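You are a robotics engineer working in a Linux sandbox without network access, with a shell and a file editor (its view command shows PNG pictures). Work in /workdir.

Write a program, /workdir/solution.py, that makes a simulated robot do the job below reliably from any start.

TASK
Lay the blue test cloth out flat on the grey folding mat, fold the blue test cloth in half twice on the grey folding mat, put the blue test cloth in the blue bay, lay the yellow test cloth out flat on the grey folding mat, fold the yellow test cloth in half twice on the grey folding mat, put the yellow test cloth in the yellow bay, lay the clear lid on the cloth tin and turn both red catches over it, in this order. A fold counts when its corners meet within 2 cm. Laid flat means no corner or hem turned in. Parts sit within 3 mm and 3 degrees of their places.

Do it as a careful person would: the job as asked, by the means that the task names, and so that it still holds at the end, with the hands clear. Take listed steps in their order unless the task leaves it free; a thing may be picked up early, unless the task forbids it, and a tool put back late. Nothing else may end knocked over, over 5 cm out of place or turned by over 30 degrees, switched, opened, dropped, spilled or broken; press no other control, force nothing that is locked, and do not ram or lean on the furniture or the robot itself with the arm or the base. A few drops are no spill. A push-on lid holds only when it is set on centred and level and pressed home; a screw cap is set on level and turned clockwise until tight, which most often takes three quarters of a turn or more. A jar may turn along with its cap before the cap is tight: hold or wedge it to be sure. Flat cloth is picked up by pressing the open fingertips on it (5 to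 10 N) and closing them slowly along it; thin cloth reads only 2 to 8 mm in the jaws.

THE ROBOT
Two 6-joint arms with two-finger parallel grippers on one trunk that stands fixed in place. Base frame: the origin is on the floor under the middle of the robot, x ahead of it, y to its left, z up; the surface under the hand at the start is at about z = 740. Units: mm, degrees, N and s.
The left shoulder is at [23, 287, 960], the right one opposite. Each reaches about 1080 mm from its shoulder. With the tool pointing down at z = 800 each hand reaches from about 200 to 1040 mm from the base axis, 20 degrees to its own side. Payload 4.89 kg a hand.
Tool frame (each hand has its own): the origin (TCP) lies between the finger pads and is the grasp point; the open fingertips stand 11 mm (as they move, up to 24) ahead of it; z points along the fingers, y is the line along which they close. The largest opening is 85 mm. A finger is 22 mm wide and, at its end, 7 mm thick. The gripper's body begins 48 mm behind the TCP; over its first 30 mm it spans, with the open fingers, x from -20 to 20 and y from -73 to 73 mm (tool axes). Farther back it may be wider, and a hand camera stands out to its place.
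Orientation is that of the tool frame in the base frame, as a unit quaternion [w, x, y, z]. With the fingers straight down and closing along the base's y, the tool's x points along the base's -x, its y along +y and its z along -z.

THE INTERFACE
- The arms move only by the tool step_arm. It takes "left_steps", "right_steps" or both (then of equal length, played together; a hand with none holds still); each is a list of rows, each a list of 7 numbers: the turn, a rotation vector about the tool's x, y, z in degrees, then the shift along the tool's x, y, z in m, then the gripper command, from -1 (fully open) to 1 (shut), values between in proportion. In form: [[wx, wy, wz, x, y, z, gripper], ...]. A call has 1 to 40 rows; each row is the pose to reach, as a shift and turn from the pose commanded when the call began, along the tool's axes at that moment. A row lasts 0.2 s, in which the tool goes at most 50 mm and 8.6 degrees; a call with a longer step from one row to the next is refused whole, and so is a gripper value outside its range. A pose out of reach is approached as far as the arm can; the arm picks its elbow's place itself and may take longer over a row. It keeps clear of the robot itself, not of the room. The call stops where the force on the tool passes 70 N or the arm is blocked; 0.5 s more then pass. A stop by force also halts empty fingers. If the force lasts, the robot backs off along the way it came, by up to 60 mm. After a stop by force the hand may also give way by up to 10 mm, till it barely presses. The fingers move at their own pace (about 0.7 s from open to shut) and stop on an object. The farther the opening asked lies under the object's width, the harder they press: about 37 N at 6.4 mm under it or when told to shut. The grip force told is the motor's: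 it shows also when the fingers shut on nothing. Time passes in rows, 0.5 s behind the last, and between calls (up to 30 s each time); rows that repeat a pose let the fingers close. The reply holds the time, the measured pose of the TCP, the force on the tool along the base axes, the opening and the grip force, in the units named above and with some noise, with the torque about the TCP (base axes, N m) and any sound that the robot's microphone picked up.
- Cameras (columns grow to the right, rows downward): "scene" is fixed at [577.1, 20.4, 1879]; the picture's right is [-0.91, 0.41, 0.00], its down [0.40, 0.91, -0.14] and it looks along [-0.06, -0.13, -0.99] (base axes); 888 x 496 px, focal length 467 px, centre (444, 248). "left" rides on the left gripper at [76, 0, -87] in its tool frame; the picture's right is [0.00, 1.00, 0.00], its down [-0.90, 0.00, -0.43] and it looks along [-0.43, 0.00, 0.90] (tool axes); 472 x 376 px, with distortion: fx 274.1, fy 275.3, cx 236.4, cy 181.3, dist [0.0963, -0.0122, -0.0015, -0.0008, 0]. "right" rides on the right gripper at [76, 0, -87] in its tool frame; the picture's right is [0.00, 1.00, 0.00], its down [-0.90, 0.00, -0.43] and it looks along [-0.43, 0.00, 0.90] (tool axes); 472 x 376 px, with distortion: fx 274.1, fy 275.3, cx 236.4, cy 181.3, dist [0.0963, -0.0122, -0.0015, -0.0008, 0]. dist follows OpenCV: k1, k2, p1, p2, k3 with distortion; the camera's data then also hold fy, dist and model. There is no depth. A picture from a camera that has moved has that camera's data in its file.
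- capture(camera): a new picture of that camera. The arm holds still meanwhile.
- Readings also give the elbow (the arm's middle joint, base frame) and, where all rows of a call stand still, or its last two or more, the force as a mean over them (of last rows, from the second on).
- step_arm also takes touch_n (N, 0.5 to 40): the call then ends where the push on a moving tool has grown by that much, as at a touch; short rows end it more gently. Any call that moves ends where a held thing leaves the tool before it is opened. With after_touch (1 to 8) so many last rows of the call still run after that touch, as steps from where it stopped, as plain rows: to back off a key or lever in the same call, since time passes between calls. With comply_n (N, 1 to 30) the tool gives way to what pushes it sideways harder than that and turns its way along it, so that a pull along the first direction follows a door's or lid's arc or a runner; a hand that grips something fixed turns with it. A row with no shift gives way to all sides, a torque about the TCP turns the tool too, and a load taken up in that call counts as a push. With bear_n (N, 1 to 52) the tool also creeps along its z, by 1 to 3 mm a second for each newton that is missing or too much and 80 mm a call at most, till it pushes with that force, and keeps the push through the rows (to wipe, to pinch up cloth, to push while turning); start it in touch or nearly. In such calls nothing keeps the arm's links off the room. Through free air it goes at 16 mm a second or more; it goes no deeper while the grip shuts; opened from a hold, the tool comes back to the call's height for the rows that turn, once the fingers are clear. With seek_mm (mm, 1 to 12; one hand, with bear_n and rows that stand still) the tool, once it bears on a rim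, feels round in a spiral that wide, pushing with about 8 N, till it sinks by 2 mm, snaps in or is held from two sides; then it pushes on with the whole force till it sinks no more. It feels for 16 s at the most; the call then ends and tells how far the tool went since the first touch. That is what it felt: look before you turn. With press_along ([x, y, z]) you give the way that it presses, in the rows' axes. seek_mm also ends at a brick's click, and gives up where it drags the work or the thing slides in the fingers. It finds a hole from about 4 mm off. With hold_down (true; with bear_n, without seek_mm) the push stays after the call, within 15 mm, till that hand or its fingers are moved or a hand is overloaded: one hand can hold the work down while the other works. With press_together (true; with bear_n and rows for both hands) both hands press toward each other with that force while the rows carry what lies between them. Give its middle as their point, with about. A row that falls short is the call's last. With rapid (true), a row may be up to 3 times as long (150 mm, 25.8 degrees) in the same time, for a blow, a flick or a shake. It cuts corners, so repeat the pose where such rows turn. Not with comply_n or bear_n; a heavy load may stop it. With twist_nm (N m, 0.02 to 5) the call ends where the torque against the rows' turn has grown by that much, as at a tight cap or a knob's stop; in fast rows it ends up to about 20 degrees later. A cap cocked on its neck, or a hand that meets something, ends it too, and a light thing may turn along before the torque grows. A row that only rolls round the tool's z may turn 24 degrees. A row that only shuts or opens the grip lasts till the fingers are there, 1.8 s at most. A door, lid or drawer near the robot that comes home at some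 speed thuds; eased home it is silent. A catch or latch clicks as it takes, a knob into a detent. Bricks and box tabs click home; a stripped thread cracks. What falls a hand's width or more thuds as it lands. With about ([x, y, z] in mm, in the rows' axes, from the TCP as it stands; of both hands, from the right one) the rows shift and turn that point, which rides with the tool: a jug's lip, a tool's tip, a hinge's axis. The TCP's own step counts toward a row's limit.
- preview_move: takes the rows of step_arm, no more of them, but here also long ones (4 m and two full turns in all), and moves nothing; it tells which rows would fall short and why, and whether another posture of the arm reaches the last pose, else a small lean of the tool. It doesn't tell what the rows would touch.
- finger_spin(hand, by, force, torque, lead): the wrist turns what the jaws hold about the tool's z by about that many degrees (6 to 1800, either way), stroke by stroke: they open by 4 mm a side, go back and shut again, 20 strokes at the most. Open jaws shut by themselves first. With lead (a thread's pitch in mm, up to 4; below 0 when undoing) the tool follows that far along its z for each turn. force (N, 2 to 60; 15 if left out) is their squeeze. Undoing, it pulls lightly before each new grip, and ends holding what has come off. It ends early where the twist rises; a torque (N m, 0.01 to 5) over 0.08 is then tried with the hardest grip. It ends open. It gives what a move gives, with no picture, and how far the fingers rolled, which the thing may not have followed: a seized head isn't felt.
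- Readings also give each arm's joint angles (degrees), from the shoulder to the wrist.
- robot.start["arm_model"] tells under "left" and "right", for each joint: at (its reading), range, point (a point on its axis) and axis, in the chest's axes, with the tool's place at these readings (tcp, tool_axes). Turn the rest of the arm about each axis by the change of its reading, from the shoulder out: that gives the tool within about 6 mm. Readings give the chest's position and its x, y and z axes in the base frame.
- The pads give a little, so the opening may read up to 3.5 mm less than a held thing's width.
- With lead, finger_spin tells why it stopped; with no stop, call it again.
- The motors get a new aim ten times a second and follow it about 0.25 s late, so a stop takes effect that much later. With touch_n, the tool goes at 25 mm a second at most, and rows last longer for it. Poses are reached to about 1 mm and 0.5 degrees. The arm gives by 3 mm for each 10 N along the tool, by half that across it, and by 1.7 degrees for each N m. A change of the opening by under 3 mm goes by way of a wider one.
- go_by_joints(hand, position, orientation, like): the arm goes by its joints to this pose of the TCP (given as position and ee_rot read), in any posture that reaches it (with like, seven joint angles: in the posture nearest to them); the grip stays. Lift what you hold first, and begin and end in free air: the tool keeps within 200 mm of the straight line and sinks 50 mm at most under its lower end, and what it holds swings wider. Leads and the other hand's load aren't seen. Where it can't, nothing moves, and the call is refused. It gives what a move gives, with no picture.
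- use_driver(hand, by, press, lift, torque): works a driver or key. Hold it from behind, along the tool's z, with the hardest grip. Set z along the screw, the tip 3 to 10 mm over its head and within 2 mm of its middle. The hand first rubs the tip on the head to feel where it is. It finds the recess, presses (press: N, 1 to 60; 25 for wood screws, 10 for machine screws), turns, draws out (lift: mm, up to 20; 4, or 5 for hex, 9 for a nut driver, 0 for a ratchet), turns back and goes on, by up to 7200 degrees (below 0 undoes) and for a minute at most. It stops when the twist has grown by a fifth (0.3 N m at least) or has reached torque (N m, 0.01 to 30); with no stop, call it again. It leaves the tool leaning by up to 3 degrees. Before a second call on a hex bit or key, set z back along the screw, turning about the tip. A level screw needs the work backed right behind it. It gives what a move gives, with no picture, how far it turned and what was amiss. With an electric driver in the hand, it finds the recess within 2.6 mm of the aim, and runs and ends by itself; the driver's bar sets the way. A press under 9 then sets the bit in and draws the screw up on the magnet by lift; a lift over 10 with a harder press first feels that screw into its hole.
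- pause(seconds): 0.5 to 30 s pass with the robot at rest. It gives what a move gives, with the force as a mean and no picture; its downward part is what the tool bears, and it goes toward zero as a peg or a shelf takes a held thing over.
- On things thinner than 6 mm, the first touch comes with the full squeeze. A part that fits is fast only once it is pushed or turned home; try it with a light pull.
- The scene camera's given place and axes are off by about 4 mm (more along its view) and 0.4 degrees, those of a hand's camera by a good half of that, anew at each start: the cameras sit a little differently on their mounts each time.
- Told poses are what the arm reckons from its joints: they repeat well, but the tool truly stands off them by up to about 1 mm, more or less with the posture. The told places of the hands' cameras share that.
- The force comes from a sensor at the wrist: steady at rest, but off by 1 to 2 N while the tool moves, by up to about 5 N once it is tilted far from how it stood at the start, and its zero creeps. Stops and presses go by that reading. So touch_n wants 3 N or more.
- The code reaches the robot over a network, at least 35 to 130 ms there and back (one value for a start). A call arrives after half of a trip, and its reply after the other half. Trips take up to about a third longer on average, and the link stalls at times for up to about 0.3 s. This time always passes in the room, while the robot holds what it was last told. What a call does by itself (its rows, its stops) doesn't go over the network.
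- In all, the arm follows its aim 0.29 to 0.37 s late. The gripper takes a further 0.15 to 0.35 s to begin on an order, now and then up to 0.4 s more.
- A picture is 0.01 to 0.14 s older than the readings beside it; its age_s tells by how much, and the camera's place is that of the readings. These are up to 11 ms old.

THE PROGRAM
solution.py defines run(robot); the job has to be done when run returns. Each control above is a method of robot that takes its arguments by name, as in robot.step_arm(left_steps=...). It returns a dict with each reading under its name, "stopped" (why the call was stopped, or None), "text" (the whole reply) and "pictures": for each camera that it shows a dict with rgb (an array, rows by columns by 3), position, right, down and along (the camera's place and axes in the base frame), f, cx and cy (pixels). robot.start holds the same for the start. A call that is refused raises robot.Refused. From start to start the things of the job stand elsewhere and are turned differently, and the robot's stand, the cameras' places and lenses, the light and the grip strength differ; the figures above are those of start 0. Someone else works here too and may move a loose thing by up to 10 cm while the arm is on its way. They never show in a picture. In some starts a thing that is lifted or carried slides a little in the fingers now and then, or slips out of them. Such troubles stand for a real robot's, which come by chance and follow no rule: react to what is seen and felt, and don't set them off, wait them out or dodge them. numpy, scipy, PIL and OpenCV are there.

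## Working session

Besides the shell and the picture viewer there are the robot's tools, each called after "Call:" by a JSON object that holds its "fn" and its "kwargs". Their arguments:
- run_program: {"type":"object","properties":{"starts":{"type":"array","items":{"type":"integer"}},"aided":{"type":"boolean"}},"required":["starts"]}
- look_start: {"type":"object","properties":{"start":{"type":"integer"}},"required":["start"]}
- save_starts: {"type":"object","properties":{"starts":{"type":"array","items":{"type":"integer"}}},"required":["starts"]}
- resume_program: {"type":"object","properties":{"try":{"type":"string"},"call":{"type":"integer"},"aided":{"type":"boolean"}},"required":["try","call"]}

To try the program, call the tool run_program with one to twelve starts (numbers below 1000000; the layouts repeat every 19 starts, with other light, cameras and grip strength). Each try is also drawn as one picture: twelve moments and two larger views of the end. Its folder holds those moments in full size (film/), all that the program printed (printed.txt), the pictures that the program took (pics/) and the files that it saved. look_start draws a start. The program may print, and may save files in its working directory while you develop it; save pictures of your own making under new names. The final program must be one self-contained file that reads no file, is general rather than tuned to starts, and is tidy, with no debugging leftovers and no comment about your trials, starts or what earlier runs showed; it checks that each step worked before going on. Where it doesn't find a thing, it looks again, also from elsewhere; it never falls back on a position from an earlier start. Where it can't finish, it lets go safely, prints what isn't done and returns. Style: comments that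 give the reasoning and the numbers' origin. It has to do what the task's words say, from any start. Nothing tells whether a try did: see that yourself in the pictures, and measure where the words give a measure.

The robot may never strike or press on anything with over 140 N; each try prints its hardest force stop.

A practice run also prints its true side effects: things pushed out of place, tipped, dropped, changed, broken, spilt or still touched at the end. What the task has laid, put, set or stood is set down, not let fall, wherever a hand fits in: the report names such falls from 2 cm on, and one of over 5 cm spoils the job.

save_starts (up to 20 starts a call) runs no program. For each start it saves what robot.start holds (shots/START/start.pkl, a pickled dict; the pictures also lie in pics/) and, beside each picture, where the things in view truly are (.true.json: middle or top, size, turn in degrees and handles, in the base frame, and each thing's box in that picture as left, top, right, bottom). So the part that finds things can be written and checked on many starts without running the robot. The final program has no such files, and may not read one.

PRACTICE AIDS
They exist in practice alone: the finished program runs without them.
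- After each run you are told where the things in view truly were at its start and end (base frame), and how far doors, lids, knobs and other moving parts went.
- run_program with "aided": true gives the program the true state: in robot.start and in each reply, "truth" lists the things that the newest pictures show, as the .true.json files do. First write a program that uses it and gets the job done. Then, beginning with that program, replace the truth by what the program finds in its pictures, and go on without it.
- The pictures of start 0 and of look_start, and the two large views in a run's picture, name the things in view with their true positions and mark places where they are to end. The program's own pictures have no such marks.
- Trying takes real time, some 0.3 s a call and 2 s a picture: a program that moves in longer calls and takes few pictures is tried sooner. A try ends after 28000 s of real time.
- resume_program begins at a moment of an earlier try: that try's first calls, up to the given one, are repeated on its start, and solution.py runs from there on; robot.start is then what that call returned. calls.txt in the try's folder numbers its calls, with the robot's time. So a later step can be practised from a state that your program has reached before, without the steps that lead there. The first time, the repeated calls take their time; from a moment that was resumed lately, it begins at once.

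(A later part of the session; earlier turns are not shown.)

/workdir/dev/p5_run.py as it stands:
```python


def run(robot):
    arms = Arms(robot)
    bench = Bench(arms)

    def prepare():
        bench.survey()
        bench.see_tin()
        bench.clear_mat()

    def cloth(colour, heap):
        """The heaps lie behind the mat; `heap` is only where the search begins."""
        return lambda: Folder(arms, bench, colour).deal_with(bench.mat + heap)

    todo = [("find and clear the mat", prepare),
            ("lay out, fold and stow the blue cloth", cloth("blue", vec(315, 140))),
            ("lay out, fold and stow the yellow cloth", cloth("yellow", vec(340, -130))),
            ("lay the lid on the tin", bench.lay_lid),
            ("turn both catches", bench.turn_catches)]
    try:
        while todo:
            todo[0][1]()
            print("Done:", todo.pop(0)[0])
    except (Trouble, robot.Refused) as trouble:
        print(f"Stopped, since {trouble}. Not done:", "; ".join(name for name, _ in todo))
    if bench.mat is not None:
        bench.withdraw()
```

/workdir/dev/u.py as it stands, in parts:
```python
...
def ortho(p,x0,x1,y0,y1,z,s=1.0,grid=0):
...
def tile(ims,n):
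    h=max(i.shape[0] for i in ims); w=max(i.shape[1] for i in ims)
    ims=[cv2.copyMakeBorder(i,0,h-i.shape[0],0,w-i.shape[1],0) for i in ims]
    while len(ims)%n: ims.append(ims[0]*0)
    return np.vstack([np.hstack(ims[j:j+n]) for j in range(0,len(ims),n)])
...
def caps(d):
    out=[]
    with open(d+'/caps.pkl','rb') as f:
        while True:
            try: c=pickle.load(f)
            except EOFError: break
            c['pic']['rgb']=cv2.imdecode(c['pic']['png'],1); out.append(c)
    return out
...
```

```bash
cd /workdir/dev; cat p3_bench.py
```

```text
# The side wall stands 158 mm from the tin's middle and the right forearm's end 165 mm to that side of
# an upright tool, so over the tin the fingertips lean toward the wall, which swings the arm away from it.
TIN_LEAN = 9.0
LID_GRIP_Z = 774.0          # the TCP for a lid on the mat: the fingertips then stay 3 mm over its plate
WALL_Z = 787.0              # the top of the tin's walls
LID_HIGH_Z = LID_GRIP_Z + 80   # the rim then passes 10 mm over the knobs
SEAT_RISE = 39.5            # from the mat to the lid's seat; caught on a wall it stands 3 to 8 mm higher


def lid_axes(hand, yaw):
    """The tool's axes for holding a lid whose length has this heading."""
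    return down(yaw) if hand == "left" else down(yaw - 90, way(yaw - 90) * TIN_LEAN)


class Bench:
    """The mat, the tin, its lid and its catches."""

    def __init__(self, arms):
        self.arms = arms
        self.mat = None
        self.grey = None
        self.tin = None

    def parked(self, hand):
        """Beside the mat, where the hand casts no shadow on it and clears the cabinet and the wall."""
        return at(self.mat + (vec(-120, 340) if hand == "left" else vec(-60, -280)), 1020), down(), None

    def survey(self):
        """Find the mat, and on its edges the errors of the hand cameras' mounts (about 2 mm and 0.2 degrees)."""
        arms = self.arms
        for spot in ((500, -120), (620, -120), (400, -120), (500, 30), (500, -250)):
            mat = find_mat(arms.view("right", eye(at(spot, MAT_Z), 460), left=(vec(460, 330, 1080), down(), 85)))
            if mat:
                break
        else:
            raise Trouble("the mat is not in sight")
        self.mat = mat.centre
        # A mount's error turns with the hand and grows with its height, while the mat stays put.
        views = []
        for hand, offset, height, yaw, lean in (("right", (0, 0), 460, 0, -10), ("right", (0, -40), 460, -90, -5),
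                                                ("right", (0, -160), 300, -90, TIN_LEAN), ("left", (0, 120), 420, -90, -5),
                                                ("left", (-110, 238), 190, -90, 15)):
            picture = arms.view(hand, eye(at(mat.centre + offset, MAT_Z), height, yaw, lean), **{OTHER[hand]: self.parked(OTHER[hand])})
            places, sides = mat_edges(picture, mat)
            views.append((hand, picture, picture.project(np.c_[places, np.full(len(places), MAT_Z)]), sides))

        def misfits(values):
            box, mounts = Box(values[:2], values[2], np.add(MAT_SIZE, values[3])), dict(zip(HANDS, values[4:].reshape(2, 6)))
            edges = [box.misfit(Picture(seen.data, mounts[hand]).on_plane(pixels, MAT_Z), sides)
                     for hand, seen, pixels, sides in views if len(sides)]
            return np.r_[np.concatenate(edges), values[3] / 1.5, values[4:] / np.tile(np.repeat((1.5, 0.15), 3), 2)]

        values = optimize.least_squares(misfits, np.r_[mat.centre, mat.yaw, np.zeros(13)], loss="soft_l1").x
        self.mat = values[:2]
        arms.mount.update(zip(HANDS, values[4:].reshape(2, 6)))
        dbg('MOUNT', *[np.round(v, 2).tolist() for v in (values[4:10], values[10:])], [len(v[3]) for v in views])
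        plan = Plan(views[0][1], self.mat - vec(0, 80), vec(160, 140), mm=4)
        self.grey = np.median(plan.rgb[plan.seen], 0)
        arms.go("left", *self.parked("left"))

    def see_tin(self, yaw=-90, gap=85):
        """The tin, its catches and the picture. The tin is loose, so it is looked at before each use."""
        for offset in ((45, -360), (130, -360), (-40, -360), (45, -260)):
            picture = self.arms.view("right", (*eye(at(self.mat + offset, 790), 300, yaw, -np.sign(yaw) * TIN_LEAN)[:2], gap))
            catches = find_catches(picture, self.grey)
            if catches:
                front, back = (catch.pivot for catch in catches)
                self.tin = Box((front + back) / 2, heading(back - front), (358, 184))
                return self.tin, catches, picture
        raise Trouble("the tin is not in sight")

    def see_lid(self, hand, first=None):
        """Look for the lid where it was, then beside the mat and on it."""
        spots = [self.mat + offset for offset in ((60, 320), (200, 330), (-40, 280), (0, 100), (0, -80))]
        for spot in ([] if first is None else [first]) + spots[0 if hand == "left" else 3:]:
            lid = find_lid(self.arms.view(hand, eye(at(spot, MAT_Z), 420)), spot, vec(330, 330))
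            if lid:
                return lid
        raise Trouble("the lid is not in sight")

    def grip_handle(self, hand, place, yaw):
        """Grip the handle that has this heading, with the TCP at this place.

        The left hand takes it across. The right hand takes it by its ends, since then it can lean while
        the lid stays level.
        """
        arms = self.arms
        width = HANDLE[1] if hand == "left" else HANDLE[0]
        arms.go(hand, place + 32 * UP, lid_axes(hand, yaw), min(85, width + 40))
        arms.go(hand, place, step=5, touch_n=5)
        if arms.pos(hand)[2] < place[2] + 4:
            arms.go(hand, gap=0)
            if abs(arms.gap(hand) - width) < 4:
                return True
        self.let_go(hand)
        return False

    def take_lid(self, hand, lid):
        """Pick the lid from the table, after a last look in case it was moved."""
        for _ in range(6):
            yaw = wrap(lid.yaw, 180)
            pose = eye(at(lid.centre, RIM_Z), 300, *((yaw, 0) if hand == "left" else (yaw - 90, TIN_LEAN)))
            seen = find_lid(self.arms.view(hand, pose), lid.centre, vec(280, 280)) or self.see_lid(hand, lid.centre)
            moved, lid = norm(seen.centre - lid.centre) > 15, seen
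            if not moved and self.grip_handle(hand, at(lid.centre, LID_GRIP_Z), yaw + wrap(lid.yaw - yaw, 180)):
                return
        raise Trouble("the lid's handle could not be gripped")

    def set_down(self, hand, place):
        """Lower the held lid until it is borne, which is expected with the TCP at this place."""
        if self.arms.go(hand, place + 12 * UP, step=20):
            self.arms.go(hand, place - 8 * UP, step=2.5, touch_n=5)

    def let_go(self, hand):
        self.arms.move({hand: [(None, None, 85), (self.arms.pos(hand) + 70 * UP, None, None, 25)]})

    def shift_lid(self, lid, goal):
        """The left hand lays the lid at the goal, lengthwise ahead. It carries it low, in case it slips."""
        arms = self.arms
        for _ in range(4):
            self.take_lid("left", lid)
            carry = LID_GRIP_Z + 18
            # It turns where its corners, 201 mm out, miss both the cabinet and the heaps.
            turning = at(self.mat + vec(-10, 220), carry)
            if arms.move({"left": [(at(arms.pos("left"), carry), None, None, 10), (turning, None, None, 30),
                                   (None, down()), (at(goal, carry), None, None, 30)]}):
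                self.set_down("left", at(goal, LID_GRIP_Z))
            self.let_go("left")
            lid = self.see_lid("left", goal)
            if norm(lid.centre - goal) < 20 and abs(wrap(lid.yaw, 180)) < 10:
                return lid
        raise Trouble("the lid could not be moved")

    def clear_mat(self):
        """Move the lid aside if it lies on the mat."""
        self.arms.go("right", *self.parked("right"))
        lid = self.see_lid("left")
        if lid.corners()[:, 1].min() < self.mat[1] + MAT_SIZE[1] / 2 - 3:
            self.shift_lid(lid, self.mat + vec(5, 365))
        self.arms.go("left", *self.parked("left"))

    def seat_lid(self, tin):
        """Put the lid in corner first, since its rim has only 1 mm of play.

        The tilted lid dips one corner well inside the walls and slides into the tin's corner. As it is
        levelled, the walls guide the rim like the blades of scissors, and the loose tin gives a little.
        """
        arms = self.arms
        seat = at(tin.centre, LID_GRIP_Z + SEAT_RISE)
        frame = turn(UP, tin.yaw)
        corner = frame @ vec(-178, 90, WALL_Z - seat[2])

        def pose(shift, pitch, roll, step=None):
            tilt = turn(frame[:, 1], -pitch) @ turn(frame[:, 0], -roll)
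            return seat + corner + frame @ shift - tilt @ corner, tilt @ lid_axes("right", tin.yaw), None, step

        # The far end must still miss its knob, 9 mm off. Sideways, a second try allows for a slide in the fingers.
        for spare in (5, 11):
            inside, home = vec(4.5, -spare, 1.5), vec(-2.5, spare - 2, 1.5)
            if arms.move({"right": [pose(inside + 12 * UP, 2, 3, 20), (), pose(inside, 2, 3, 4), (), pose(home, 2, 3, 3),
                                    pose(home, 2, 1.5), pose(home, 2, 0), pose(home, 1.3, 0), pose(home, 0.6, 0), pose(home, 0, 0)]}):
                arms.move({"right": [pose(home - vec(-1.5, 1, 9), 0, 0, 2)]}, touch_n=5)
            if abs(arms.gap("right") - HANDLE[0]) > 4:
                return False
            if arms.pos("right")[2] < seat[2] + 1.9:
                return True
            arms.go("right", arms.pos("right") + 14 * UP)
        self.set_down("right", seat)
        return False

    def retrieve_lid(self, goal):
        """Bring back to the mat a lid that slipped out or lies askew on the tin, at whatever height and tilt."""
        arms = self.arms
        for offset in ((45, -280), (45, -360), (20, -120), (45, -280), (45, -200)):
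            found = locate_handle(*(arms.view("right", eye(at(self.mat + offset + vec(x, 0), 790), 340, -90, TIN_LEAN)) for x in (-70, 70)))
            # On the mat the handle's middle is at z = 763; 3 mm more spare the fingertips a tilted plate.
            if found and self.grip_handle("right", found[0] + (LID_GRIP_Z - 760) * UP, found[1]):
                high = max(LID_HIGH_Z, arms.pos("right")[2] + 25)
                if arms.move({"right": [(at(arms.pos("right"), high), None, None, 15), (at(goal, high), lid_axes("right", 0), None, 35)]}):
                    self.set_down("right", at(goal, LID_GRIP_Z + 3))
                    self.let_go("right")
                    break
                self.let_go("right")
        return self.see_lid("right", goal)

    def lay_lid(self):
        """Only the left hand reaches the lid and only the right one the tin, so it changes hands on the mat."""
        arms = self.arms
        meeting = self.mat + vec(10, 0)
        arms.go("right", *self.parked("right"))
        lid = self.shift_lid(self.see_lid("left"), meeting)
        arms.go("left", *self.parked("left"))
        for _ in range(5):
            tin = self.see_tin()[0]
            self.take_lid("right", lid)
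            low, beside = LID_GRIP_Z + 18, tin.centre + vec(0, 215)
            seated = arms.move({"right": [(at(arms.pos("right"), low), None, None, 10), (at(beside, low), lid_axes("right", tin.yaw), None, 30),
                                          (at(beside, LID_HIGH_Z), None, None, 25), (at(tin.centre, LID_HIGH_Z), None, None, 35)]}) and self.seat_lid(tin)
            self.let_go("right")
            if seated:
                tin, _, picture = self.see_tin()
                if any(norm(bar.centre - tin.centre) < 4.5 for bar in find_handles(picture)):
                    return
            lid = self.retrieve_lid(meeting)
        raise Trouble("the lid does not seat")

    def turn_catch(self, catch, tin):
        """Turn a knob in a loose fork, which does not drag the tin, until it clicks at its stop."""
        arms = self.arms
        # Nearer than x = 340 the fingertips also lean toward the robot, so that the wrist clears its body.
        lean = vec(-np.clip((340 - catch.pivot[0]) / 5, 0, 12), -TIN_LEAN)

        def fork(z, angle, gap, step=None):
            return tips(at(catch.pivot, z), down(tin.yaw - 90 + catch.sense * angle, lean), gap, step)

        clicked = False
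        arms.move({"right": [fork(870, catch.angle, 26), fork(822, catch.angle, 26, 25)]})
        if arms.move({"right": [fork(799, catch.angle, 26, 5)]}, touch_n=5):
            arms.move({"right": [fork(799, catch.angle, 12), ()]})
            # The knob lags the 12 mm fork by about 8 degrees.
            for angle in (97, 102, 106):
                arms.move({"right": [fork(799, angle, 12), ()]})
                clicked = "click" in arms.state["text"]
                if clicked:
                    break
            arms.move({"right": [fork(799, 92, 26), ()]})
        arms.go("right", arms.pos("right") + 70 * UP, step=25)
        return clicked

    def turn_catches(self):
        """A catch is shut when its knob is seen along the tin and it has clicked or been driven home twice."""
        sure = [0, 0]
        for _ in range(4):
            tin, catches, _ = self.see_tin()
            todo = [index for index, catch in enumerate(catches) if catch.angle < 78 or sure[index] < 2]
            if not todo:
                return
            for index in todo:
                sure[index] += 2 if self.turn_catch(catches[index], tin) else 1
        raise Trouble("a catch does not turn")

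    def withdraw(self):
        """Set down on the mat whatever the hands still hold, open them and take them out of the way."""
        arms = self.arms
        full = [h for h in HANDS if arms.order[h] == 0 and arms.gap(h) > 1]
        if full:
            shift = self.mat - np.mean([arms.pos(h)[:2] for h in full], 0)
            arms.move({h: [(at(arms.pos(h), 950),), (at(arms.pos(h)[:2] + shift, 950),)] for h in full})
            arms.move({h: [(at(arms.pos(h), MAT_Z + 30), None, None, 5)] for h in full}, touch_n=5)
        arms.move({h: [(None, None, 85), (at(arms.pos(h), max(arms.pos(h)[2], 900)),), self.parked(h)] for h in HANDS})
```

```bash
cd /workdir/dev; cat p2_see.py; cat t64.py
```

```text
# Sizes and heights of the things, in mm, as measured in the hand cameras' pictures and by touch.
MAT_SIZE = (366, 476)
RIM_SIZE, RIM_Z = (350, 170), 744.0          # the grey rim under the lid's plate; it sinks into the tin
HANDLE = (60, 18)
SEATED_HANDLE_Z = 802.0                      # the handle's mid-height with the lid on the tin
KNOB_SPAN, KNOB_Z = 384.0, 804.0
KNOB_OFFSET = 3.0                            # a knob's middle lies off its pivot, toward its tongue


class Plan:
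    """A picture redrawn as seen from above on the level plane z: columns run along x, rows along y."""

    def __init__(self, picture, centre, half, z=MAT_Z, mm=1.0, grey=(1.0, 1.0, 1.0)):
        self.origin, self.mm = np.asarray(centre[:2], float) - half, mm
        x, y = np.meshgrid(*[self.origin[i] + np.arange(0, 2 * half[i], mm) for i in (0, 1)])
        pixels = picture.project(np.stack([x, y, np.full_like(x, z)], -1)).astype(np.float32)
        height, width = picture.rgb.shape[:2]
        self.seen = np.all((pixels >= 1) & (pixels <= (width - 2, height - 2)), -1)
        # A hand camera's open fingers fill the lower corners of its picture and its palm the lower rim.
        across, low = np.moveaxis((pixels - picture.matrix[:2, 2]) / picture.matrix[0, 0], -1, 0)
        self.seen &= (low < 0.62) & ((np.abs(across) < 0.32) | (low < 0.10 + 0.65 * np.maximum(0, np.abs(across) - 0.47)))
        rgb = cv2.GaussianBlur(picture.rgb.astype(np.float32), (0, 0), 0.6) * (np.mean(grey) / np.float32(grey))
        self.rgb = cv2.remap(rgb.astype(np.float32), pixels[..., 0], pixels[..., 1], cv2.INTER_LINEAR)
        self.xy = np.stack([x, y], -1)
        # Log ratios against green do not change with shade; the offset calms the noise in the dark.
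        logs = np.log(self.rgb + 6)
        self.red, self.blue = logs[..., 0] - logs[..., 1], logs[..., 2] - logs[..., 1]
        self.light = logs.mean(-1)

    def places(self, pixels):
        return self.origin + np.asarray(pixels, float) * self.mm

    def sample(self, image, places):
        pixels = (np.asarray(places, float) - self.origin) / self.mm
        return ndimage.map_coordinates(image.astype(np.float32), [pixels[..., 1], pixels[..., 0]], order=1)

    def dark_lines(self, width):
        """How much darker each place is than what lies on both sides of it, within that many mm."""
        light = np.where(self.seen, self.light, 0).astype(np.float32)
        return cv2.morphologyEx(light, cv2.MORPH_BLACKHAT, disc(width / self.mm)) * self.seen

    def cloth_colour(self, colour):
        """About 1 on that cloth and 0 or less on mat and wood.

        Against grey, (red, blue) is (-0.3, 0.35) on the blue cloth, (0.16, -0.75) on the yellow one
        and (0.2, -0.33) on wood.
        """
        if colour == "blue":
            return (self.blue - self.red) / 0.7
        return (-self.blue - 1.5 * np.maximum(self.red, 0)) / 0.5


def blobs(mask, least):
    """The connected parts of a mask with at least that many pixels, largest first."""
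    count, labels, stats, _ = cv2.connectedComponentsWithStats(mask.astype(np.uint8))
    order = sorted(range(1, count), key=lambda i: -stats[i, cv2.CC_STAT_AREA])
    return [labels == i for i in order if stats[i, cv2.CC_STAT_AREA] >= least]


def disc(size):
    return cv2.getStructuringElement(cv2.MORPH_ELLIPSE, (int(size) | 1,) * 2)


def tidy(mask, close, open_):
    mask = cv2.morphologyEx(mask.astype(np.uint8), cv2.MORPH_OPEN, disc(open_))
    return ndimage.binary_fill_holes(cv2.morphologyEx(mask, cv2.MORPH_CLOSE, disc(close)))


def cross(a, b):
    return a[..., 0] * b[..., 1] - a[..., 1] * b[..., 0]


class Box:
    """A level rectangle: its centre, the heading of its length, and its length and width."""

    def __init__(self, centre, yaw, size):
        self.centre, self.yaw, self.size = np.asarray(centre, float), float(yaw), np.asarray(size, float)

    def normals(self, sides):
        return way(self.yaw + 90 * sides).T

    def corners(self):
        return cv2.boxPoints((tuple(self.centre), tuple(self.size), self.yaw)).astype(float)

    def outside(self, places):
        """How far places lie beyond the sides; below 0 inside."""
        return (np.abs((places - self.centre) @ turn(UP, self.yaw)[:2, :2]) - self.size / 2).max(-1)

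    def misfit(self, places, sides):
        return ((places - self.centre) * self.normals(sides)).sum(1) - self.size[sides % 2] / 2

    def trace(self, plan, image, reach, least, order):
        """Places within `reach` of the sides where the image (order 0) or its outward slope (order 1) peaks."""
        sides = np.repeat(np.arange(4), 30)
        normals = self.normals(sides)
        along = np.tile(np.linspace(-0.46, 0.46, 30), 4) * self.size[1 - sides % 2]
        feet = self.centre + normals * self.size[sides % 2, None] / 2 + self.normals(sides + 1) * along[:, None]
        lines = feet[:, None] + normals[:, None] * np.arange(-reach, reach, 0.25)[:, None]
        profiles = ndimage.gaussian_filter1d(plan.sample(image, lines), 6, axis=1, order=order) * 4 ** order
        good = (profiles.max(1) > least) & (plan.sample(plan.seen, lines).min(1) > 0.9)
        return lines[np.arange(len(lines)), profiles.argmax(1)][good], sides[good]

    def fitted(self, places, sides):
        """The rectangle that fits the traced places best, and how many of each side's agree with it.

        A camera's scale may be off by a percent or two, so the size may give that much.
        """
        def box(values):
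            return Box(values[:2], values[2], self.size * (1 + values[3] / 100))

        best = box(optimize.least_squares(lambda v: np.r_[box(v).misfit(places, sides), v[3]],
                                          [*self.centre, self.yaw, 0], loss="soft_l1").x)
        return best, np.bincount(sides[np.abs(best.misfit(places, sides)) < 3], minlength=4)


def best_box(plan, image, size, rings, yaws):
    """Where a pattern of nested rectangles (growth in mm, weight) matches a plan's image best."""
    half = int(np.hypot(*size) / 2 / plan.mm) + 6
    best = -np.inf, None
    for yaw in yaws:
        pattern = np.zeros((2 * half + 1,) * 2, np.float32)
        for growth, weight in rings:
            ring = Box((half, half), yaw, (np.asarray(size) + growth) / plan.mm).corners()
            cv2.polylines(pattern, [np.int32(ring * 16)], True, weight, shift=4)
        score = cv2.filter2D(image.astype(np.float32), -1, pattern / np.abs(pattern).sum(), borderType=cv2.BORDER_CONSTANT)
        _, most, _, pixel = cv2.minMaxLoc(score)
        if most > best[0]:
            best = most, Box(plan.places(pixel), yaw, size)
    return best[1]


def mat_edges(picture, mat):
    """Places on the mat's edges near this guess: outward, grey gives way to wood there."""
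    plan = Plan(picture, mat.centre, mat.size / 2 + 40)
    return mat.trace(plan, plan.red - plan.blue, 12, 0.02, 1)


def find_mat(picture):
    plan = Plan(picture, picture.position, vec(480, 480), mm=3)
    # Clipping keeps the strong colours of the cloths and the tin's frames from outweighing the wood.
    wood = plan.red - plan.blue
    wood = np.clip(wood - np.median(wood[plan.seen]), -0.5, 0.5) * plan.seen
    guess = best_box(plan, wood, MAT_SIZE, ((8, 1), (-8, -1)), np.arange(-6, 6.1, 1.5))
    mat, support = guess.fitted(*mat_edges(picture, guess))
    return mat if np.sort(support)[1] >= 12 else None


def find_lid(picture, centre, half):
    """The lid on the table, by its rim: the clear plate hardly shows, and the handle may shine like the mat."""
    plan = Plan(picture, centre, half, z=RIM_Z, mm=2)
    lines = cv2.GaussianBlur(np.minimum(plan.dark_lines(14), 0.2), (0, 0), 1.2)
    guess = best_box(plan, lines, RIM_SIZE, ((0, 2), (-24, -1), (24, -1)), np.arange(-90, 90, 2.0))
    plan = Plan(picture, guess.centre, vec(220, 220), z=RIM_Z)
    lid, support = guess.fitted(*guess.trace(plan, plan.dark_lines(14), 8, 0.03, 0))
    return lid if np.sort(support)[1] >= 10 and support.sum() >= 60 else None


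def block(plan, picture, mask, z, height):
    """Centre, heading, length and width of the upright block at mid-height z that has this silhouette."""
    places = plan.xy[mask]
    centre = places.mean(0)
    # Seen from the side, the block's height smears the silhouette along the line of sight.
    smear = (centre - picture.position[:2]) / (picture.position[2] - z) * height
    spreads, axes = np.linalg.eigh(np.cov(places.T) - np.outer(smear, smear) / 12)
    return Box(centre, wrap(heading(axes[:, 1]), 180), np.sqrt(12 * np.abs(spreads[::-1])))


class Catch:
    """A catch as its knob shows it. Open, the tongue points to the mat; `sense` is the way that it turns to shut."""

    def __init__(self, knob, sense, tin_yaw):
        self.sense = sense
        self.angle = wrap(sense * (knob.yaw - tin_yaw - 90) - 45, 180) + 45
        self.pivot = knob.centre - KNOB_OFFSET * way(tin_yaw + 90 + sense * self.angle)


def find_catches(picture, grey):
    """The front and the back catch, or None."""
    plan = Plan(picture, picture.position, vec(420, 420), z=KNOB_Z, grey=grey)
    # Against grey the knobs have a red ratio near 1; wood and yellow stay under 0.3.
    knobs = [block(plan, picture, mask, KNOB_Z, 16) for mask in blobs((plan.red > 0.5) & plan.seen, 120)[:4]]
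    for front in knobs:
        for back in knobs:
            span = back.centre - front.centre
            if span[0] > 0 and abs(norm(span) - KNOB_SPAN) < 15:
                return Catch(front, -1, heading(span)), Catch(back, 1, heading(span))
    return None


def find_handles(picture):
    """Black bars of the size of the lid's handle, placed as if the lid lay on the tin."""
    plan = Plan(picture, picture.position[:2] - vec(0, 160), vec(300, 230), z=SEATED_HANDLE_Z, mm=1.0)
    bars = [block(plan, picture, mask, SEATED_HANDLE_Z, 26) for mask in blobs(tidy(plan.dark_lines(45) > 0.5, 9, 3), 500)]
    return [bar for bar in bars if 45 < bar.size[0] < 72 and bar.size[1] < 36]


def locate_handle(first, second):
    """The middle of the handle in space and its heading, from two pictures; None if they show none."""
    for one in find_handles(first):
        for two in find_handles(second):
            rays = [at(bar.centre, SEATED_HANDLE_Z) - seen.position for bar, seen in ((one, first), (two, second))]
            lengths = np.linalg.lstsq(np.c_[rays[0], -rays[1]], second.position - first.position, rcond=None)[0]
            ends = [seen.position + length * ray for seen, length, ray in zip((first, second), lengths, rays)]
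            if norm(ends[0] - ends[1]) < 5 and 752 < ends[0][2] < 845:
                return (ends[0] + ends[1]) / 2, one.yaw + wrap(two.yaw - one.yaw, 180) / 2
    return None


class Corner:
    """A jutting point of an outline: its tip, the way into the cloth, its angle and its two straight edges."""

    def __init__(self, index, tip, inward, angle, edges):
        self.index, self.tip, self.inward, self.angle, self.edges = index, tip, inward, angle, edges


class Outline:
    """The rim of a cloth as seen from above, counterclockwise, a point every 2 mm."""

    def __init__(self, plan, mask):
        pixels = max(cv2.findContours(mask.astype(np.uint8), cv2.RETR_EXTERNAL, cv2.CHAIN_APPROX_NONE)[0], key=len)[:, 0]
        points = ndimage.gaussian_filter1d(plan.places(pixels), 2.0, axis=0, mode="wrap")
        if cross(points, np.roll(points, -1, 0)).sum() < 0:
            points = points[::-1]
        ring = np.vstack([points, points[:1]])
        along = np.r_[0, np.cumsum(np.linalg.norm(np.diff(ring, axis=0), axis=1))]
        self.points = np.stack([np.interp(np.arange(0, along[-1], 2.0), along, ring[:, i]) for i in (0, 1)], -1)
        self.area = mask.sum() * plan.mm ** 2
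        self.centre = plan.xy[mask].mean(0)
        self.whole = bool(plan.seen[ndimage.binary_dilation(mask, iterations=3)].all()
                          and not (mask[[0, -1]].any() or mask[:, [0, -1]].any()))
        self.corners = self.find_corners()

    def arc(self, first, last):
        return self.points[np.arange(first, last + np.sign(last - first), np.sign(last - first)) % len(self.points)]

    def depth(self, place):
        """How far a place lies inside the rim."""
        return cv2.pointPolygonTest(self.points.astype(np.float32), tuple(map(float, place)), True)

    def nearest(self, place):
        return int(np.argmin(np.linalg.norm(self.points - place, axis=1)))

    def quad(self):
        """The corners of the four straight sides that fit the rim: near left, near right, far right, far left."""
        centre, _, yaw = cv2.minAreaRect(self.points.astype(np.float32))
        lines = []
        for side in range(4):
            outward = way(wrap(yaw, 90) + 90 + 90 * side)
            out, along = (self.points - centre) @ outward, (self.points - centre) @ left_of(outward)
            chosen = (out > 0.6 * out.max()) & (np.abs(along) < 0.8 * np.abs(along).max())
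            slope, offset = np.polyfit(along[chosen], out[chosen], 1) if chosen.sum() > 5 else (0, out.max())
            lines.append((outward - np.clip(slope, -0.5, 0.5) * left_of(outward), offset))
        return np.array([centre + np.linalg.solve(*zip(lines[i], lines[(i + 1) % 4])) for i in range(4)])

    def flaws(self):
        """The quad's side lengths, how far the rim strays from each side, and how much of each corner is missing."""
        quad = self.quad()
        ahead = np.roll(quad, -1, 0)
        strays = [max(abs(self.depth(start + share * (end - start))) for share in np.linspace(0.1, 0.9, 25)) for start, end in zip(quad, ahead)]
        return np.linalg.norm(ahead - quad, axis=1), np.array(strays), np.array([-self.depth(corner) for corner in quad])

    def angles(self, span):
        ahead, behind = (np.roll(self.points, -k, 0) - self.points for k in (span, -span))
        return np.degrees(np.arctan2(cross(ahead, behind), (ahead * behind).sum(1))) % 360

    def straight(self, index, sense):
        """How far the rim runs from a corner, one way, before it bends by more than 3 mm."""
        length = 0.0
        for count in range(8, len(self.points) // 2, 2):
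            arc = self.arc(index + 3 * sense, index + count * sense)
            if np.abs(cross(arc - arc[0], unit(arc[-1] - arc[0]))).max() > 3 + 0.015 * count:
                break
            length = norm(arc[-1] - self.points[index])
        return length

    def find_corners(self):
        sharp = 0.6 * self.angles(8) + 0.4 * self.angles(16)
        corners = []
        for index in np.flatnonzero((sharp == ndimage.minimum_filter1d(sharp, 21, mode="wrap")) & (sharp < 150)):
            ways = [unit(np.diff(self.arc(index + 3 * s, index + 15 * s)[[0, -1]], axis=0)[0]) for s in (1, -1)]
            angle = (heading(ways[1]) - heading(ways[0])) % 360
            corners.append(Corner(index, self.points[index], way(heading(ways[0]) + angle / 2), angle,
                                  [self.straight(index, s) for s in (1, -1)]))
        return corners


def find_cloth(plan, colour, allowed=True):
    """The outline of the largest patch of that colour, or None."""
    found = blobs(tidy((plan.cloth_colour(colour) > 0.45) & plan.seen & allowed, 9, 3), 5000 / plan.mm ** 2)
    return Outline(plan, found[0]) if found else None
import sys,re,numpy as np,cv2
from u import *
from an import parse,four
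ims=[]
for run in sys.argv[1:]:
  for d in rundirs(run):
    C={c['n']:c for c in caps(d)}
    L=open(d+'/log.txt').read().split('\n'); n=0; last=None
    for i,l in enumerate(L):
        m=re.match(r'\[(\d+) .*?\] capture',l)
        if m: n=int(m.group(1))
        m=re.search(r' l:(\[[^\]]*\])',l)
        if m: pos=np.array(eval(m.group(1)))
        if l.startswith('BARE'): last=n; p=pos
        if l.startswith('GRIP') and last:
            c=C[last]; last=None
            nx=[x for x in L[i:] if x.startswith('TRUE')][:1]
            e=four(parse(nx[0])[0]).split(':')[1] if nx else '?'
            im=ortho(c['pic'],p[0]-40,p[0]+40,p[1]-32,p[1]+26,743.5,0.32)
            im=np.ascontiguousarray(np.rot90(im,-1)); g=float(l.split()[2])
            im=np.clip(im.astype(float)*230/np.percentile(im,98),0,255).astype(np.uint8)
            cv2.putText(im,f"{d[-3:]} {g} e{e}",(4,16),0,.6,(0,0,255),2); ims.append((g,im))
ims.sort(key=lambda t:t[0])
cv2.imwrite('v/s.jpg',tile([i for _,i in ims],6))
```

```bash
cd /workdir/dev; cat > t67.py <<'E'
import sys,re,numpy as np,cv2
from u import *
ims=[]
for s in (156,159,166,167,163):
    d=f'../runs/069_start{s}'
    C={c['n']:c for c in caps(d)}
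    L=open(d+'/log.txt').read().split('\n'); n=0; row=[]; p0=None; prev=None
    for i,l in enumerate(L):
        m=re.match(r'\[(\d+) .*?\] capture',l)
        if m: prev=n; n=int(m.group(1))
        m=re.search(r' l:(\[[^\]]*\])',l)
        if m: pos=np.array(eval(m.group(1)))
        if l.startswith(('BARE','MARGIN','GRIP')) and (p0 is not None or l.startswith('BARE')): print(s,l)
        if l.startswith('BARE'):
            if p0 is None: p0=pos; ks=[prev,n]
            else: ks=[n]
            for k in ks:
                im=ortho(C[k]['pic'],p0[0]-45,p0[0]+45,p0[1]-50,p0[1]+30,743.5,0.36)
                im=np.ascontiguousarray(np.rot90(im,-1))
                im=np.clip(im.astype(float)*230/np.percentile(im,98),0,255).astype(np.uint8)
                cv2.putText(im,f"{s} {k}",(4,16),0,.6,(0,0,255),2); row.append(im)
    row=(row+[np.zeros_like(row[0])]*5)[:5]; ims+=row
cv2.imwrite('v/s.jpg',tile(ims,5))
E
python t67.py; grep -h MARGIN ../runs/069_start*/log.txt
```

```text
156 BARE 8.0
156 BARE 8.0
156 BARE 3.5
156 BARE 0.5
156 MARGIN 10.0 [3.5, 10.5]
156 GRIP 1.5 3.3
156 GRIP 2.9
156 GRIP 2.4
156 GRIP 2.4
156 GRIP 2.4
159 BARE 9.5
159 BARE 7.5
159 BARE 4.5
159 BARE 3.0
159 MARGIN 9.5 [4.0, 9.0]
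159 GRIP 2.0 2.4
159 GRIP 2.0
166 BARE 8.5
166 BARE 8.5
166 BARE 8.5
166 BARE 5.5
166 MARGIN 14.5 [-8.5, 7.5]
166 GRIP 1.6 2.1
167 BARE 9.5
167 BARE 5.5
167 BARE 0.5
167 MARGIN 13.0 [12.0, 6.5]
167 GRIP 0.0 2.1
167 GRIP 0.5
163 BARE 2.0
163 MARGIN 1.5 [6.5, 5.5]
163 GRIP 1.5 2.8
163 GRIP 2.0
163 GRIP 7.6
163 GRIP 2.0 2.0
MARGIN -2.5 [3.5, 4.0]
MARGIN 10.0 [3.5, 10.5]
MARGIN -0.5 [6.5, 7.0]
MARGIN 0.5 [8.0, 9.0]
MARGIN 9.5 [4.0, 9.0]
MARGIN 1.0 [8.0, 8.5]
MARGIN -0.5 [5.0, 5.0]
MARGIN 1.5 [6.5, 5.5]
MARGIN 0.0 [7.0, 6.0]
MARGIN -0.5 [9.5, 9.0]
MARGIN 14.5 [-8.5, 7.5]
MARGIN 13.0 [12.0, 6.5]
```

View /workdir/dev/v/s.jpg

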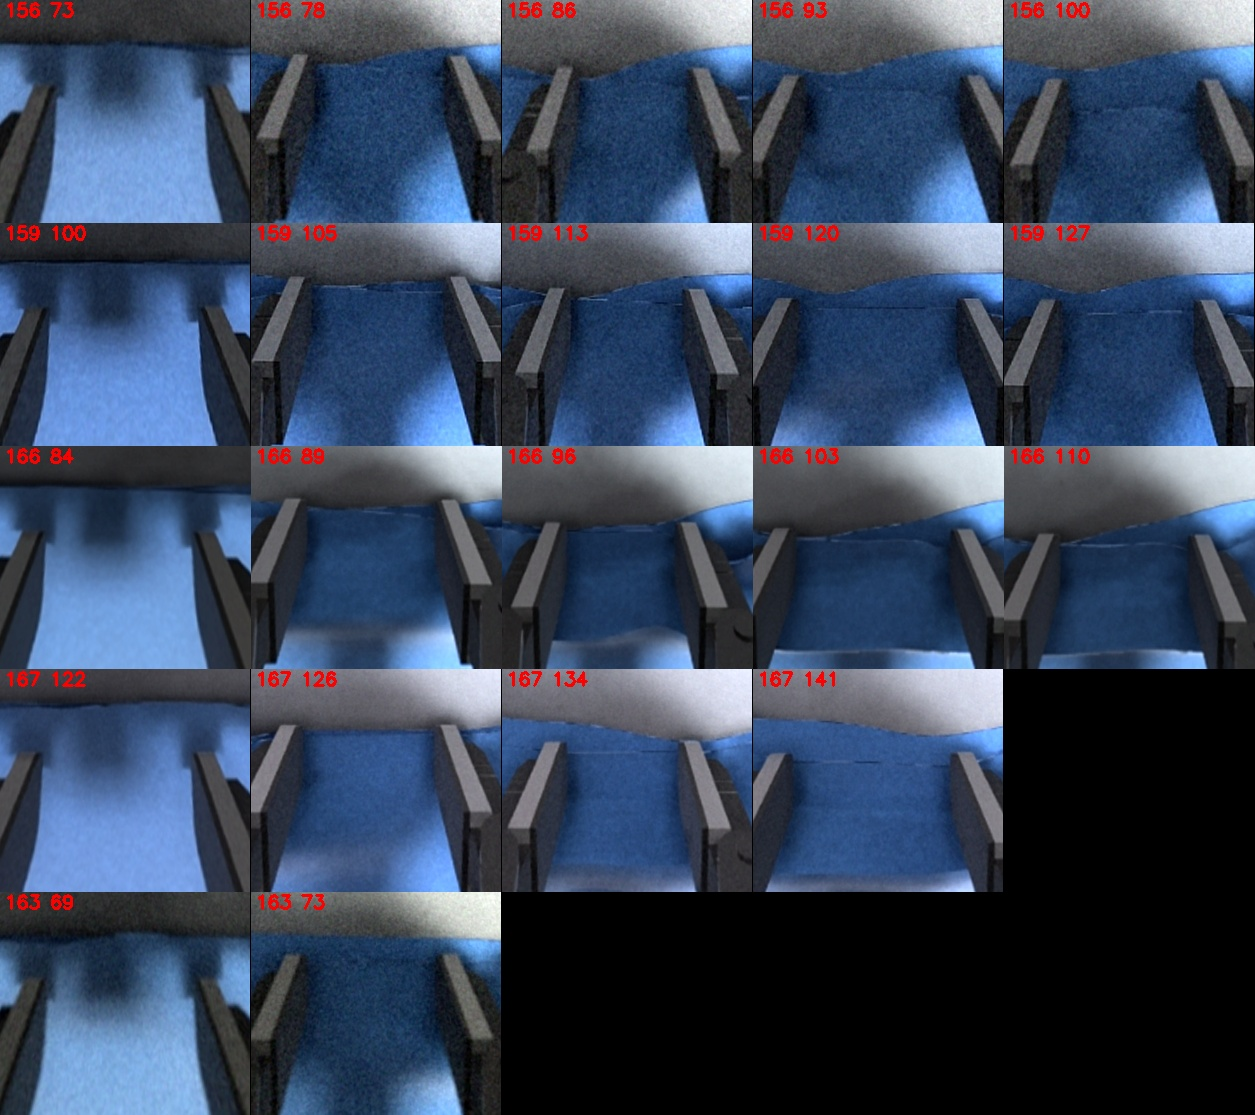

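```bash
cd /workdir/dev; awk '/def see_hem/,/def scoop/' p4_068.py | head -75; grep -E "FELT left|BARE" ../runs/069_start{156,159,166,167,163,155,157,158,161,162,164,165}/log.txt | grep -B1 BARE | grep -v '^--' | sed 's/.*start//' | paste - -
```

```text
    def see_hem(self, picture, rim, inward, aside):
        """How far inside `rim` the strip's lower hem lies, at the deeper of two places this far to its sides."""
        plan = Plan(picture, rim, vec(70, 70), z=MAT_Z + 1.2, mm=0.5, grey=self.bench.grey)
        depths = np.arange(-20, 40, 0.5)
        found = []
        for finger in (-aside, aside):
            lines = rim + np.outer(finger + np.arange(-6, 7), left_of(inward))[:, None] + np.outer(depths, inward)
            cloth = plan.sample(plan.cloth_colour(self.colour), lines).mean(0)
            found.append(depths[np.argmax(cloth > (cloth[:10].mean() + cloth[-20:].mean()) / 2)])
            dbg('HEM', found[-1])
        return max(found)

    def land_on_hem(self, rim, inward, crease):
        """Set the left hand's fingers on the lower layer of the strip's open side; their grip, or None.

        A pinch takes only the layer that it touches and those on it. So, while the right hand holds the crease,
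        the fingertips' inner edges draw the top layer back, and they rock over onto their outer edges,
        4.5 mm inside the lower hem. If that hem comes along, the fingers land afresh at other places.
        """
        arms = self.arms

        def edge_at(depth, lean):
            grip.start = grip.end = rim + (depth + TIP * np.cos(np.radians(lean))) * inward
            return grip.leaning(lean * inward).pose(grip.wide, -grip.press, 4)

        if not self.bear({"right": crease}, 6.0, 25):
            return None
        for wide, drag in ((45, 9), (56, 13), (38, 9), (48, 9)):
            grip = pinch(rim, inward, wide).facing(-90)
            edge_at(5, 15)
            arms.go("left", arms.pos("left") + 8 * UP)
            hem = self.see_hem(arms.view("left", grip.pose(wide, 14)), rim, inward, wide / 2 + 2)
            tell(self.colour, 'hover')
            grip.press, depth = -1.0, hem + 4.5
            edge_at(depth - drag, -6)
            if not self.bear({"left": grip}, 3.5, 14):
                return None
            arms.move({"left": [edge_at(depth - drag, -6), edge_at(depth, -6), (), ()]}, pressed=True)
            moved = self.see_hem(arms.look("left"), rim, inward, wide / 2 - 10) - hem
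            dbg('BARE', moved)
            if moved < 1.7:
                break
        way_points = [edge_at(depth, -6), edge_at(depth, 0)]
        # On their outer edges the fingers press harder, for the pinch.
        grip.press += 2.0
        arms.move({"left": way_points + [edge_at(depth, 25), (), ()]}, pressed=True)
        self.feel("left", grip, 6.0)
        return grip

    def fold_again(self, strip):
        """Lift the strip by its middle line and lay it down along x; False if it was left lying."""
        arms = self.arms
        quad = strip.quad()
        vertex, rim = quad[1:3].mean(0), (quad[0] + quad[3]) / 2
        inward = left_of(unit(quad[0] - quad[3]))
        # At the crease both layers are one.
        grips = {"right": pinch(vertex - 8 * inward, inward).facing(90).leaning(-3 * inward)}
        arms.move({"right": [(at(vertex + 60 * inward, 900), grips["right"].axes(), 45)], "left": [tips(at(rim, 850), down(-90), 45)]})
        grips["left"] = self.land_on_hem(rim, inward, grips["right"])
        if not grips["left"]:
            self.release(HANDS)
            return False
        # A bunch reads over 5.5 mm.
        if not ((self.shut(grips, 2) or self.take_again(grips)) and max(map(arms.gap, HANDS)) < 5.5):
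            self.reopen(grips)
            return False
        middle, half = (grips["left"].end + grips["right"].end) / 2, norm(grips["left"].end - grips["right"].end) / 2
        onward = self.onward
        goal = self.middle + 75 * onward + vec(0, -20)

        def pose(hand, place, z, yaw=90, tilt=0, step=None):
            lean = -way(yaw) * (grips[hand].lean @ inward) - onward * tilt
            return tips(at(place + SIDE[hand] * half * way(yaw), MAT_Z + z), down(-SIDE[hand] * 90 + yaw - 90, lean), 0, step)

        yaw = heading(-inward)
156/log.txt:FELT left 4.3	156/log.txt:BARE 8.0
156/log.txt:FELT left 4.1	156/log.txt:BARE 8.0
156/log.txt:FELT left 3.4	156/log.txt:BARE 3.5
156/log.txt:FELT left 3.1	156/log.txt:BARE 0.5
159/log.txt:FELT left 4.5	159/log.txt:BARE 9.5
159/log.txt:FELT left 4.3	159/log.txt:BARE 7.5
159/log.txt:FELT left 1.4	159/log.txt:BARE 4.5
159/log.txt:FELT left 2.7	159/log.txt:BARE 3.0
166/log.txt:FELT left 5.0	166/log.txt:BARE 8.5
166/log.txt:FELT left 1.5	166/log.txt:BARE 8.5
166/log.txt:FELT left 1.6	166/log.txt:BARE 8.5
166/log.txt:FELT left 1.4	166/log.txt:BARE 5.5
167/log.txt:FELT left 1.5	167/log.txt:BARE 9.5
167/log.txt:FELT left 4.7	167/log.txt:BARE 5.5
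167/log.txt:FELT left 3.5	167/log.txt:BARE 0.5
163/log.txt:FELT left 3.1	163/log.txt:BARE 2.0
155/log.txt:FELT left 4.6	155/log.txt:BARE 1.0
157/log.txt:FELT left 2.8	157/log.txt:BARE 0.0
158/log.txt:FELT left 3.3	158/log.txt:BARE 0.5
161/log.txt:FELT left 1.4	161/log.txt:BARE -0.5
162/log.txt:FELT left 4.8	162/log.txt:BARE 1.0
164/log.txt:FELT left 3.5	164/log.txt:BARE 0.5
165/log.txt:FELT left 1.9	165/log.txt:BARE 0.0
```

```bash
cd /workdir/dev; cp p4_cloth.py p4_069.py; cp p1_base.py p1_069.py; cp p3_bench.py p3_069.py; cp p5_run.py p5_069.py; cat ed.py; cat mock.py; grep -h "^\[" ../runs/069_start167/log.txt | sed -n '1p;$p' | cut -c1-60; grep -h -E "Stopped, since|EXC" ../runs/06[0-9]_start*/printed.txt | cut -c1-70 | sort | uniq -c; head -5 ../runs/069_start167/calls.txt; ls ../runs/069_start167/ ../runs/069_start167/pics | head -20
```

```text
class Ed:
    def __init__(s,f): s.f=f; s.s=open(f).read()
    def rep(s,a,b,cnt=1):
        assert s.s.count(a)==cnt,(a,s.s.count(a)); s.s=s.s.replace(a,b)
    def between(s,a,b,new):
        i=s.s.index(a); j=s.s.index(b,i); s.s=s.s[:i]+new+s.s[j:]
    def save(s): open(s.f,'w').write(s.s)
# a teleporting robot, to catch exceptions and refused rows offline
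import numpy as np, sys, pickle, glob
from scipy.spatial.transform import Rotation as R
from look import items
import importlib.util
def load():
    spec=importlib.util.spec_from_file_location('sol','../solution.py'); m=importlib.util.module_from_spec(spec); spec.loader.exec_module(m)
    m.dbg=lambda *a: None; m.tell=lambda *a: None; m.enough=lambda a: None
    return m
class Fake:
    class Refused(Exception): pass
    def __init__(s,cap):
        s.st={h+k:v for h,y in(('left',200),('right',-300)) for k,v in(('_position',[500,y,1000]),('_ee_rot',[0,0,1,0]),('_finger_gap',85),('_ft_force',[0,0,0]))}; s.start=dict(s.st); s.cap=cap; s.t=0; s.trace=[]
    def capture(s,camera): return dict(s.st,pictures={camera:s.cap['pic']})
    def step_arm(s,**kw):
        for h in('left','right'):
            rows=kw.get(h+'_steps')
            if rows is None: continue
            rows=np.array(rows); assert len(rows)<=40 and np.abs(rows[:,6]).max()<=1
            d=np.diff(np.vstack([np.zeros(3),rows[:,3:6]]),axis=0); assert np.linalg.norm(d,axis=1).max()<=0.05,d
            rr=R.from_rotvec(np.vstack([np.zeros(3),rows[:,:3]]),degrees=True); assert np.degrees((rr[:-1].inv()*rr[1:]).magnitude()).max()<=8.6
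            w,x,y,z=s.st[h+'_ee_rot']; r=R.from_quat([x,y,z,w]); p=np.array(s.st[h+'_position'])+r.apply(rows[-1,3:6]*1000)
            x,y,z,w=(r*rr[-1]).as_quat(); s.st[h+'_ee_rot']=[w,x,y,z]; s.st[h+'_position']=p.tolist(); s.st[h+'_finger_gap']=max(2,(1-rows[-1,6])*42.5)
            s.st[h+'_ft_force']=[0,0,6.0 if p[2]<768 else 0]; s.trace.append((h,np.round(p).tolist()))
        s.t+=len(kw.get("left_steps") or kw["right_steps"])*.2+.6
        return dict(s.st,stopped=None,text='')
def setup(m,it):
    r=Fake(it['cap']); a=m.Arms(r); b=m.Bench(a)
    b.mat=np.array(it['cap']['truth']['grey folding mat']['top'][:2]); b.grey=(1,1,1); b.tin=m.Box(b.mat+m.vec(45,-360),0,(358,184)); b.see_tin=lambda *a: (b.tin,None,None)
    f=m.Folder(a,b,it['colour']); o=f.look(it['c'][:,:2].mean(0)); return r,f,o
if __name__=='__main__':
    m=load()
    for it in items('064_start134'):
        if 'grey folding mat' not in it['cap']['truth']: continue
        t=it['tag']
        if t in('bay','near','carry','packet','hang','rock','drag','hover'): continue
        r,f,o=setup(m,it)
        if t=='it0': f.fetch(o,m.flank); f.fetch(o,m.nip)
        elif t[:2]=='it':
            for g in (m.flank,m.nip):
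                p=f.choose(o,g)
                if p: f.spread(o,p,False)
        elif t=='smooth':
            f.wipe(o); f.fold_once(o); g={'left':m.pinch(m.vec(400,-100),m.vec(1,0)).facing(0),'right':m.pinch(m.vec(650,-100),m.vec(1,0)).facing(0)}; r.st['left_finger_gap']=0; r.st['right_finger_gap']=2; f.arms.state.update(r.st); print(f.take_again(g))
        elif t=='fold1': f.fold_again(o); print(r.trace[-6:]); f.unfold(o)
        elif t=='fold2':
            f.scoop(o); f.thickness(); f.lay_again(); print(r.trace[-3:])
            f.bench.see_tin=lambda *a: (f.bench.tin,None,m.Picture(it['cap']['pic']))
            f.scoop(o); f.bench.withdraw(); print(r.trace[-8:]); f.scoop(o); f.lay_in_bay(); print(r.trace[-3:], f.bay(f.sense).centre, f.is_stowed()); f.fish(); f.find=lambda s: o; print(f.stow())
        print(t,round(r.t),end='; ')
[1 4s t=2.5] step_arm 9  l:[460.2, 330.3, 1080.1] F[-0.3, -0
[154 969s t=None] capture  {'camera': 'right'}
      6 EXC     ~~~~~~^^^
     18 EXC ~~^^^^^^^^^^^
      1 Stopped, since a catch does not turn. Not done: turn both catches
     12 Stopped, since time. Not done: lay out, fold and stow the blue cloth; 
     10 Stopped, since time. Not done: lay out, fold and stow the yellow cloth
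1 2.5 s step_arm
2 2.6 s capture
3 4.4 s step_arm
4 4.5 s capture
5 8.2 s step_arm
../runs/069_start167/:
calls.txt
caps.pkl
film
film.png
log.txt
pics
printed.txt
solution.py

../runs/069_start167/pics:
000_left.json
000_left.png
000_right.json
000_right.png
000_scene.json
000_scene.png
002_right.json
002_right.png
004_right.json
```

```bash
cd /workdir/runs; grep -l EXC 06[0-9]_start*/printed.txt | cut -c1-3 | sort | uniq -c; for r in 066 068 069; do echo $r; for d in ${r}_start*; do echo -n "$(grep -h '^\[' $d/log.txt | grep -v None | tail -1 | cut -d']' -f1 | cut -d' ' -f2,3) $(stat -c %y $d/film.png | cut -c12-19); "; done; echo; stat -c '%y' ${r}_start*/solution.py | sort | head -1; done; tail -5 $(grep -l EXC 06[0-9]_start*/printed.txt | tail -1 | sed 's/printed.txt/log.txt/')
```

```text
     10 063
      5 064
      9 065
066
4206s t=1047.3 00:00:00; 3434s t=842.9 00:00:00; 3104s t=836.0 00:00:00; 3876s t=969.4 00:00:00; 2574s t=734.4 00:00:00; 3914s t=1013.6 00:00:00; 2384s t=676.5 00:00:00; 4097s t=1015.6 00:00:00; 3365s t=838.1 00:00:00; 3634s t=868.6 00:00:00; 3662s t=831.6 00:00:00; 3753s t=944.2 00:00:00; 
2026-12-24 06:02:49.483744838 +0000
068
2095s t=635.3 00:00:00; 2039s t=558.2 00:00:00; 2089s t=603.3 00:00:00; 1923s t=556.5 00:00:00; 2205s t=610.0 00:00:00; 1729s t=608.4 00:00:00; 1953s t=608.6 00:00:00; 2061s t=631.5 00:00:00; 2145s t=611.7 00:00:00; 2015s t=556.3 00:00:00; 1992s t=563.3 00:00:00; 1713s t=556.2 00:00:00; 
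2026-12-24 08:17:08.023698770 +0000
069
990s t=307.4 00:00:00; 1019s t=303.9 00:00:00; 796s t=259.1 00:00:00; 879s t=286.5 00:00:00; 905s t=294.9 00:00:00; 883s t=296.6 00:00:00; 898s t=300.8 00:00:00; 779s t=257.6 00:00:00; 906s t=291.5 00:00:00; 794s t=255.0 00:00:00; 680s t=247.6 00:00:00; 968s t=319.9 00:00:00; 
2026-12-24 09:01:51.563391836 +0000
  File "solution.py", line 1438, in enough
    if arms.state['time_s'] > LIMIT: raise Trouble('time')
                                     ^^^^^^^^^^^^^^^^^^^^^
<run_path>.Trouble: time
```

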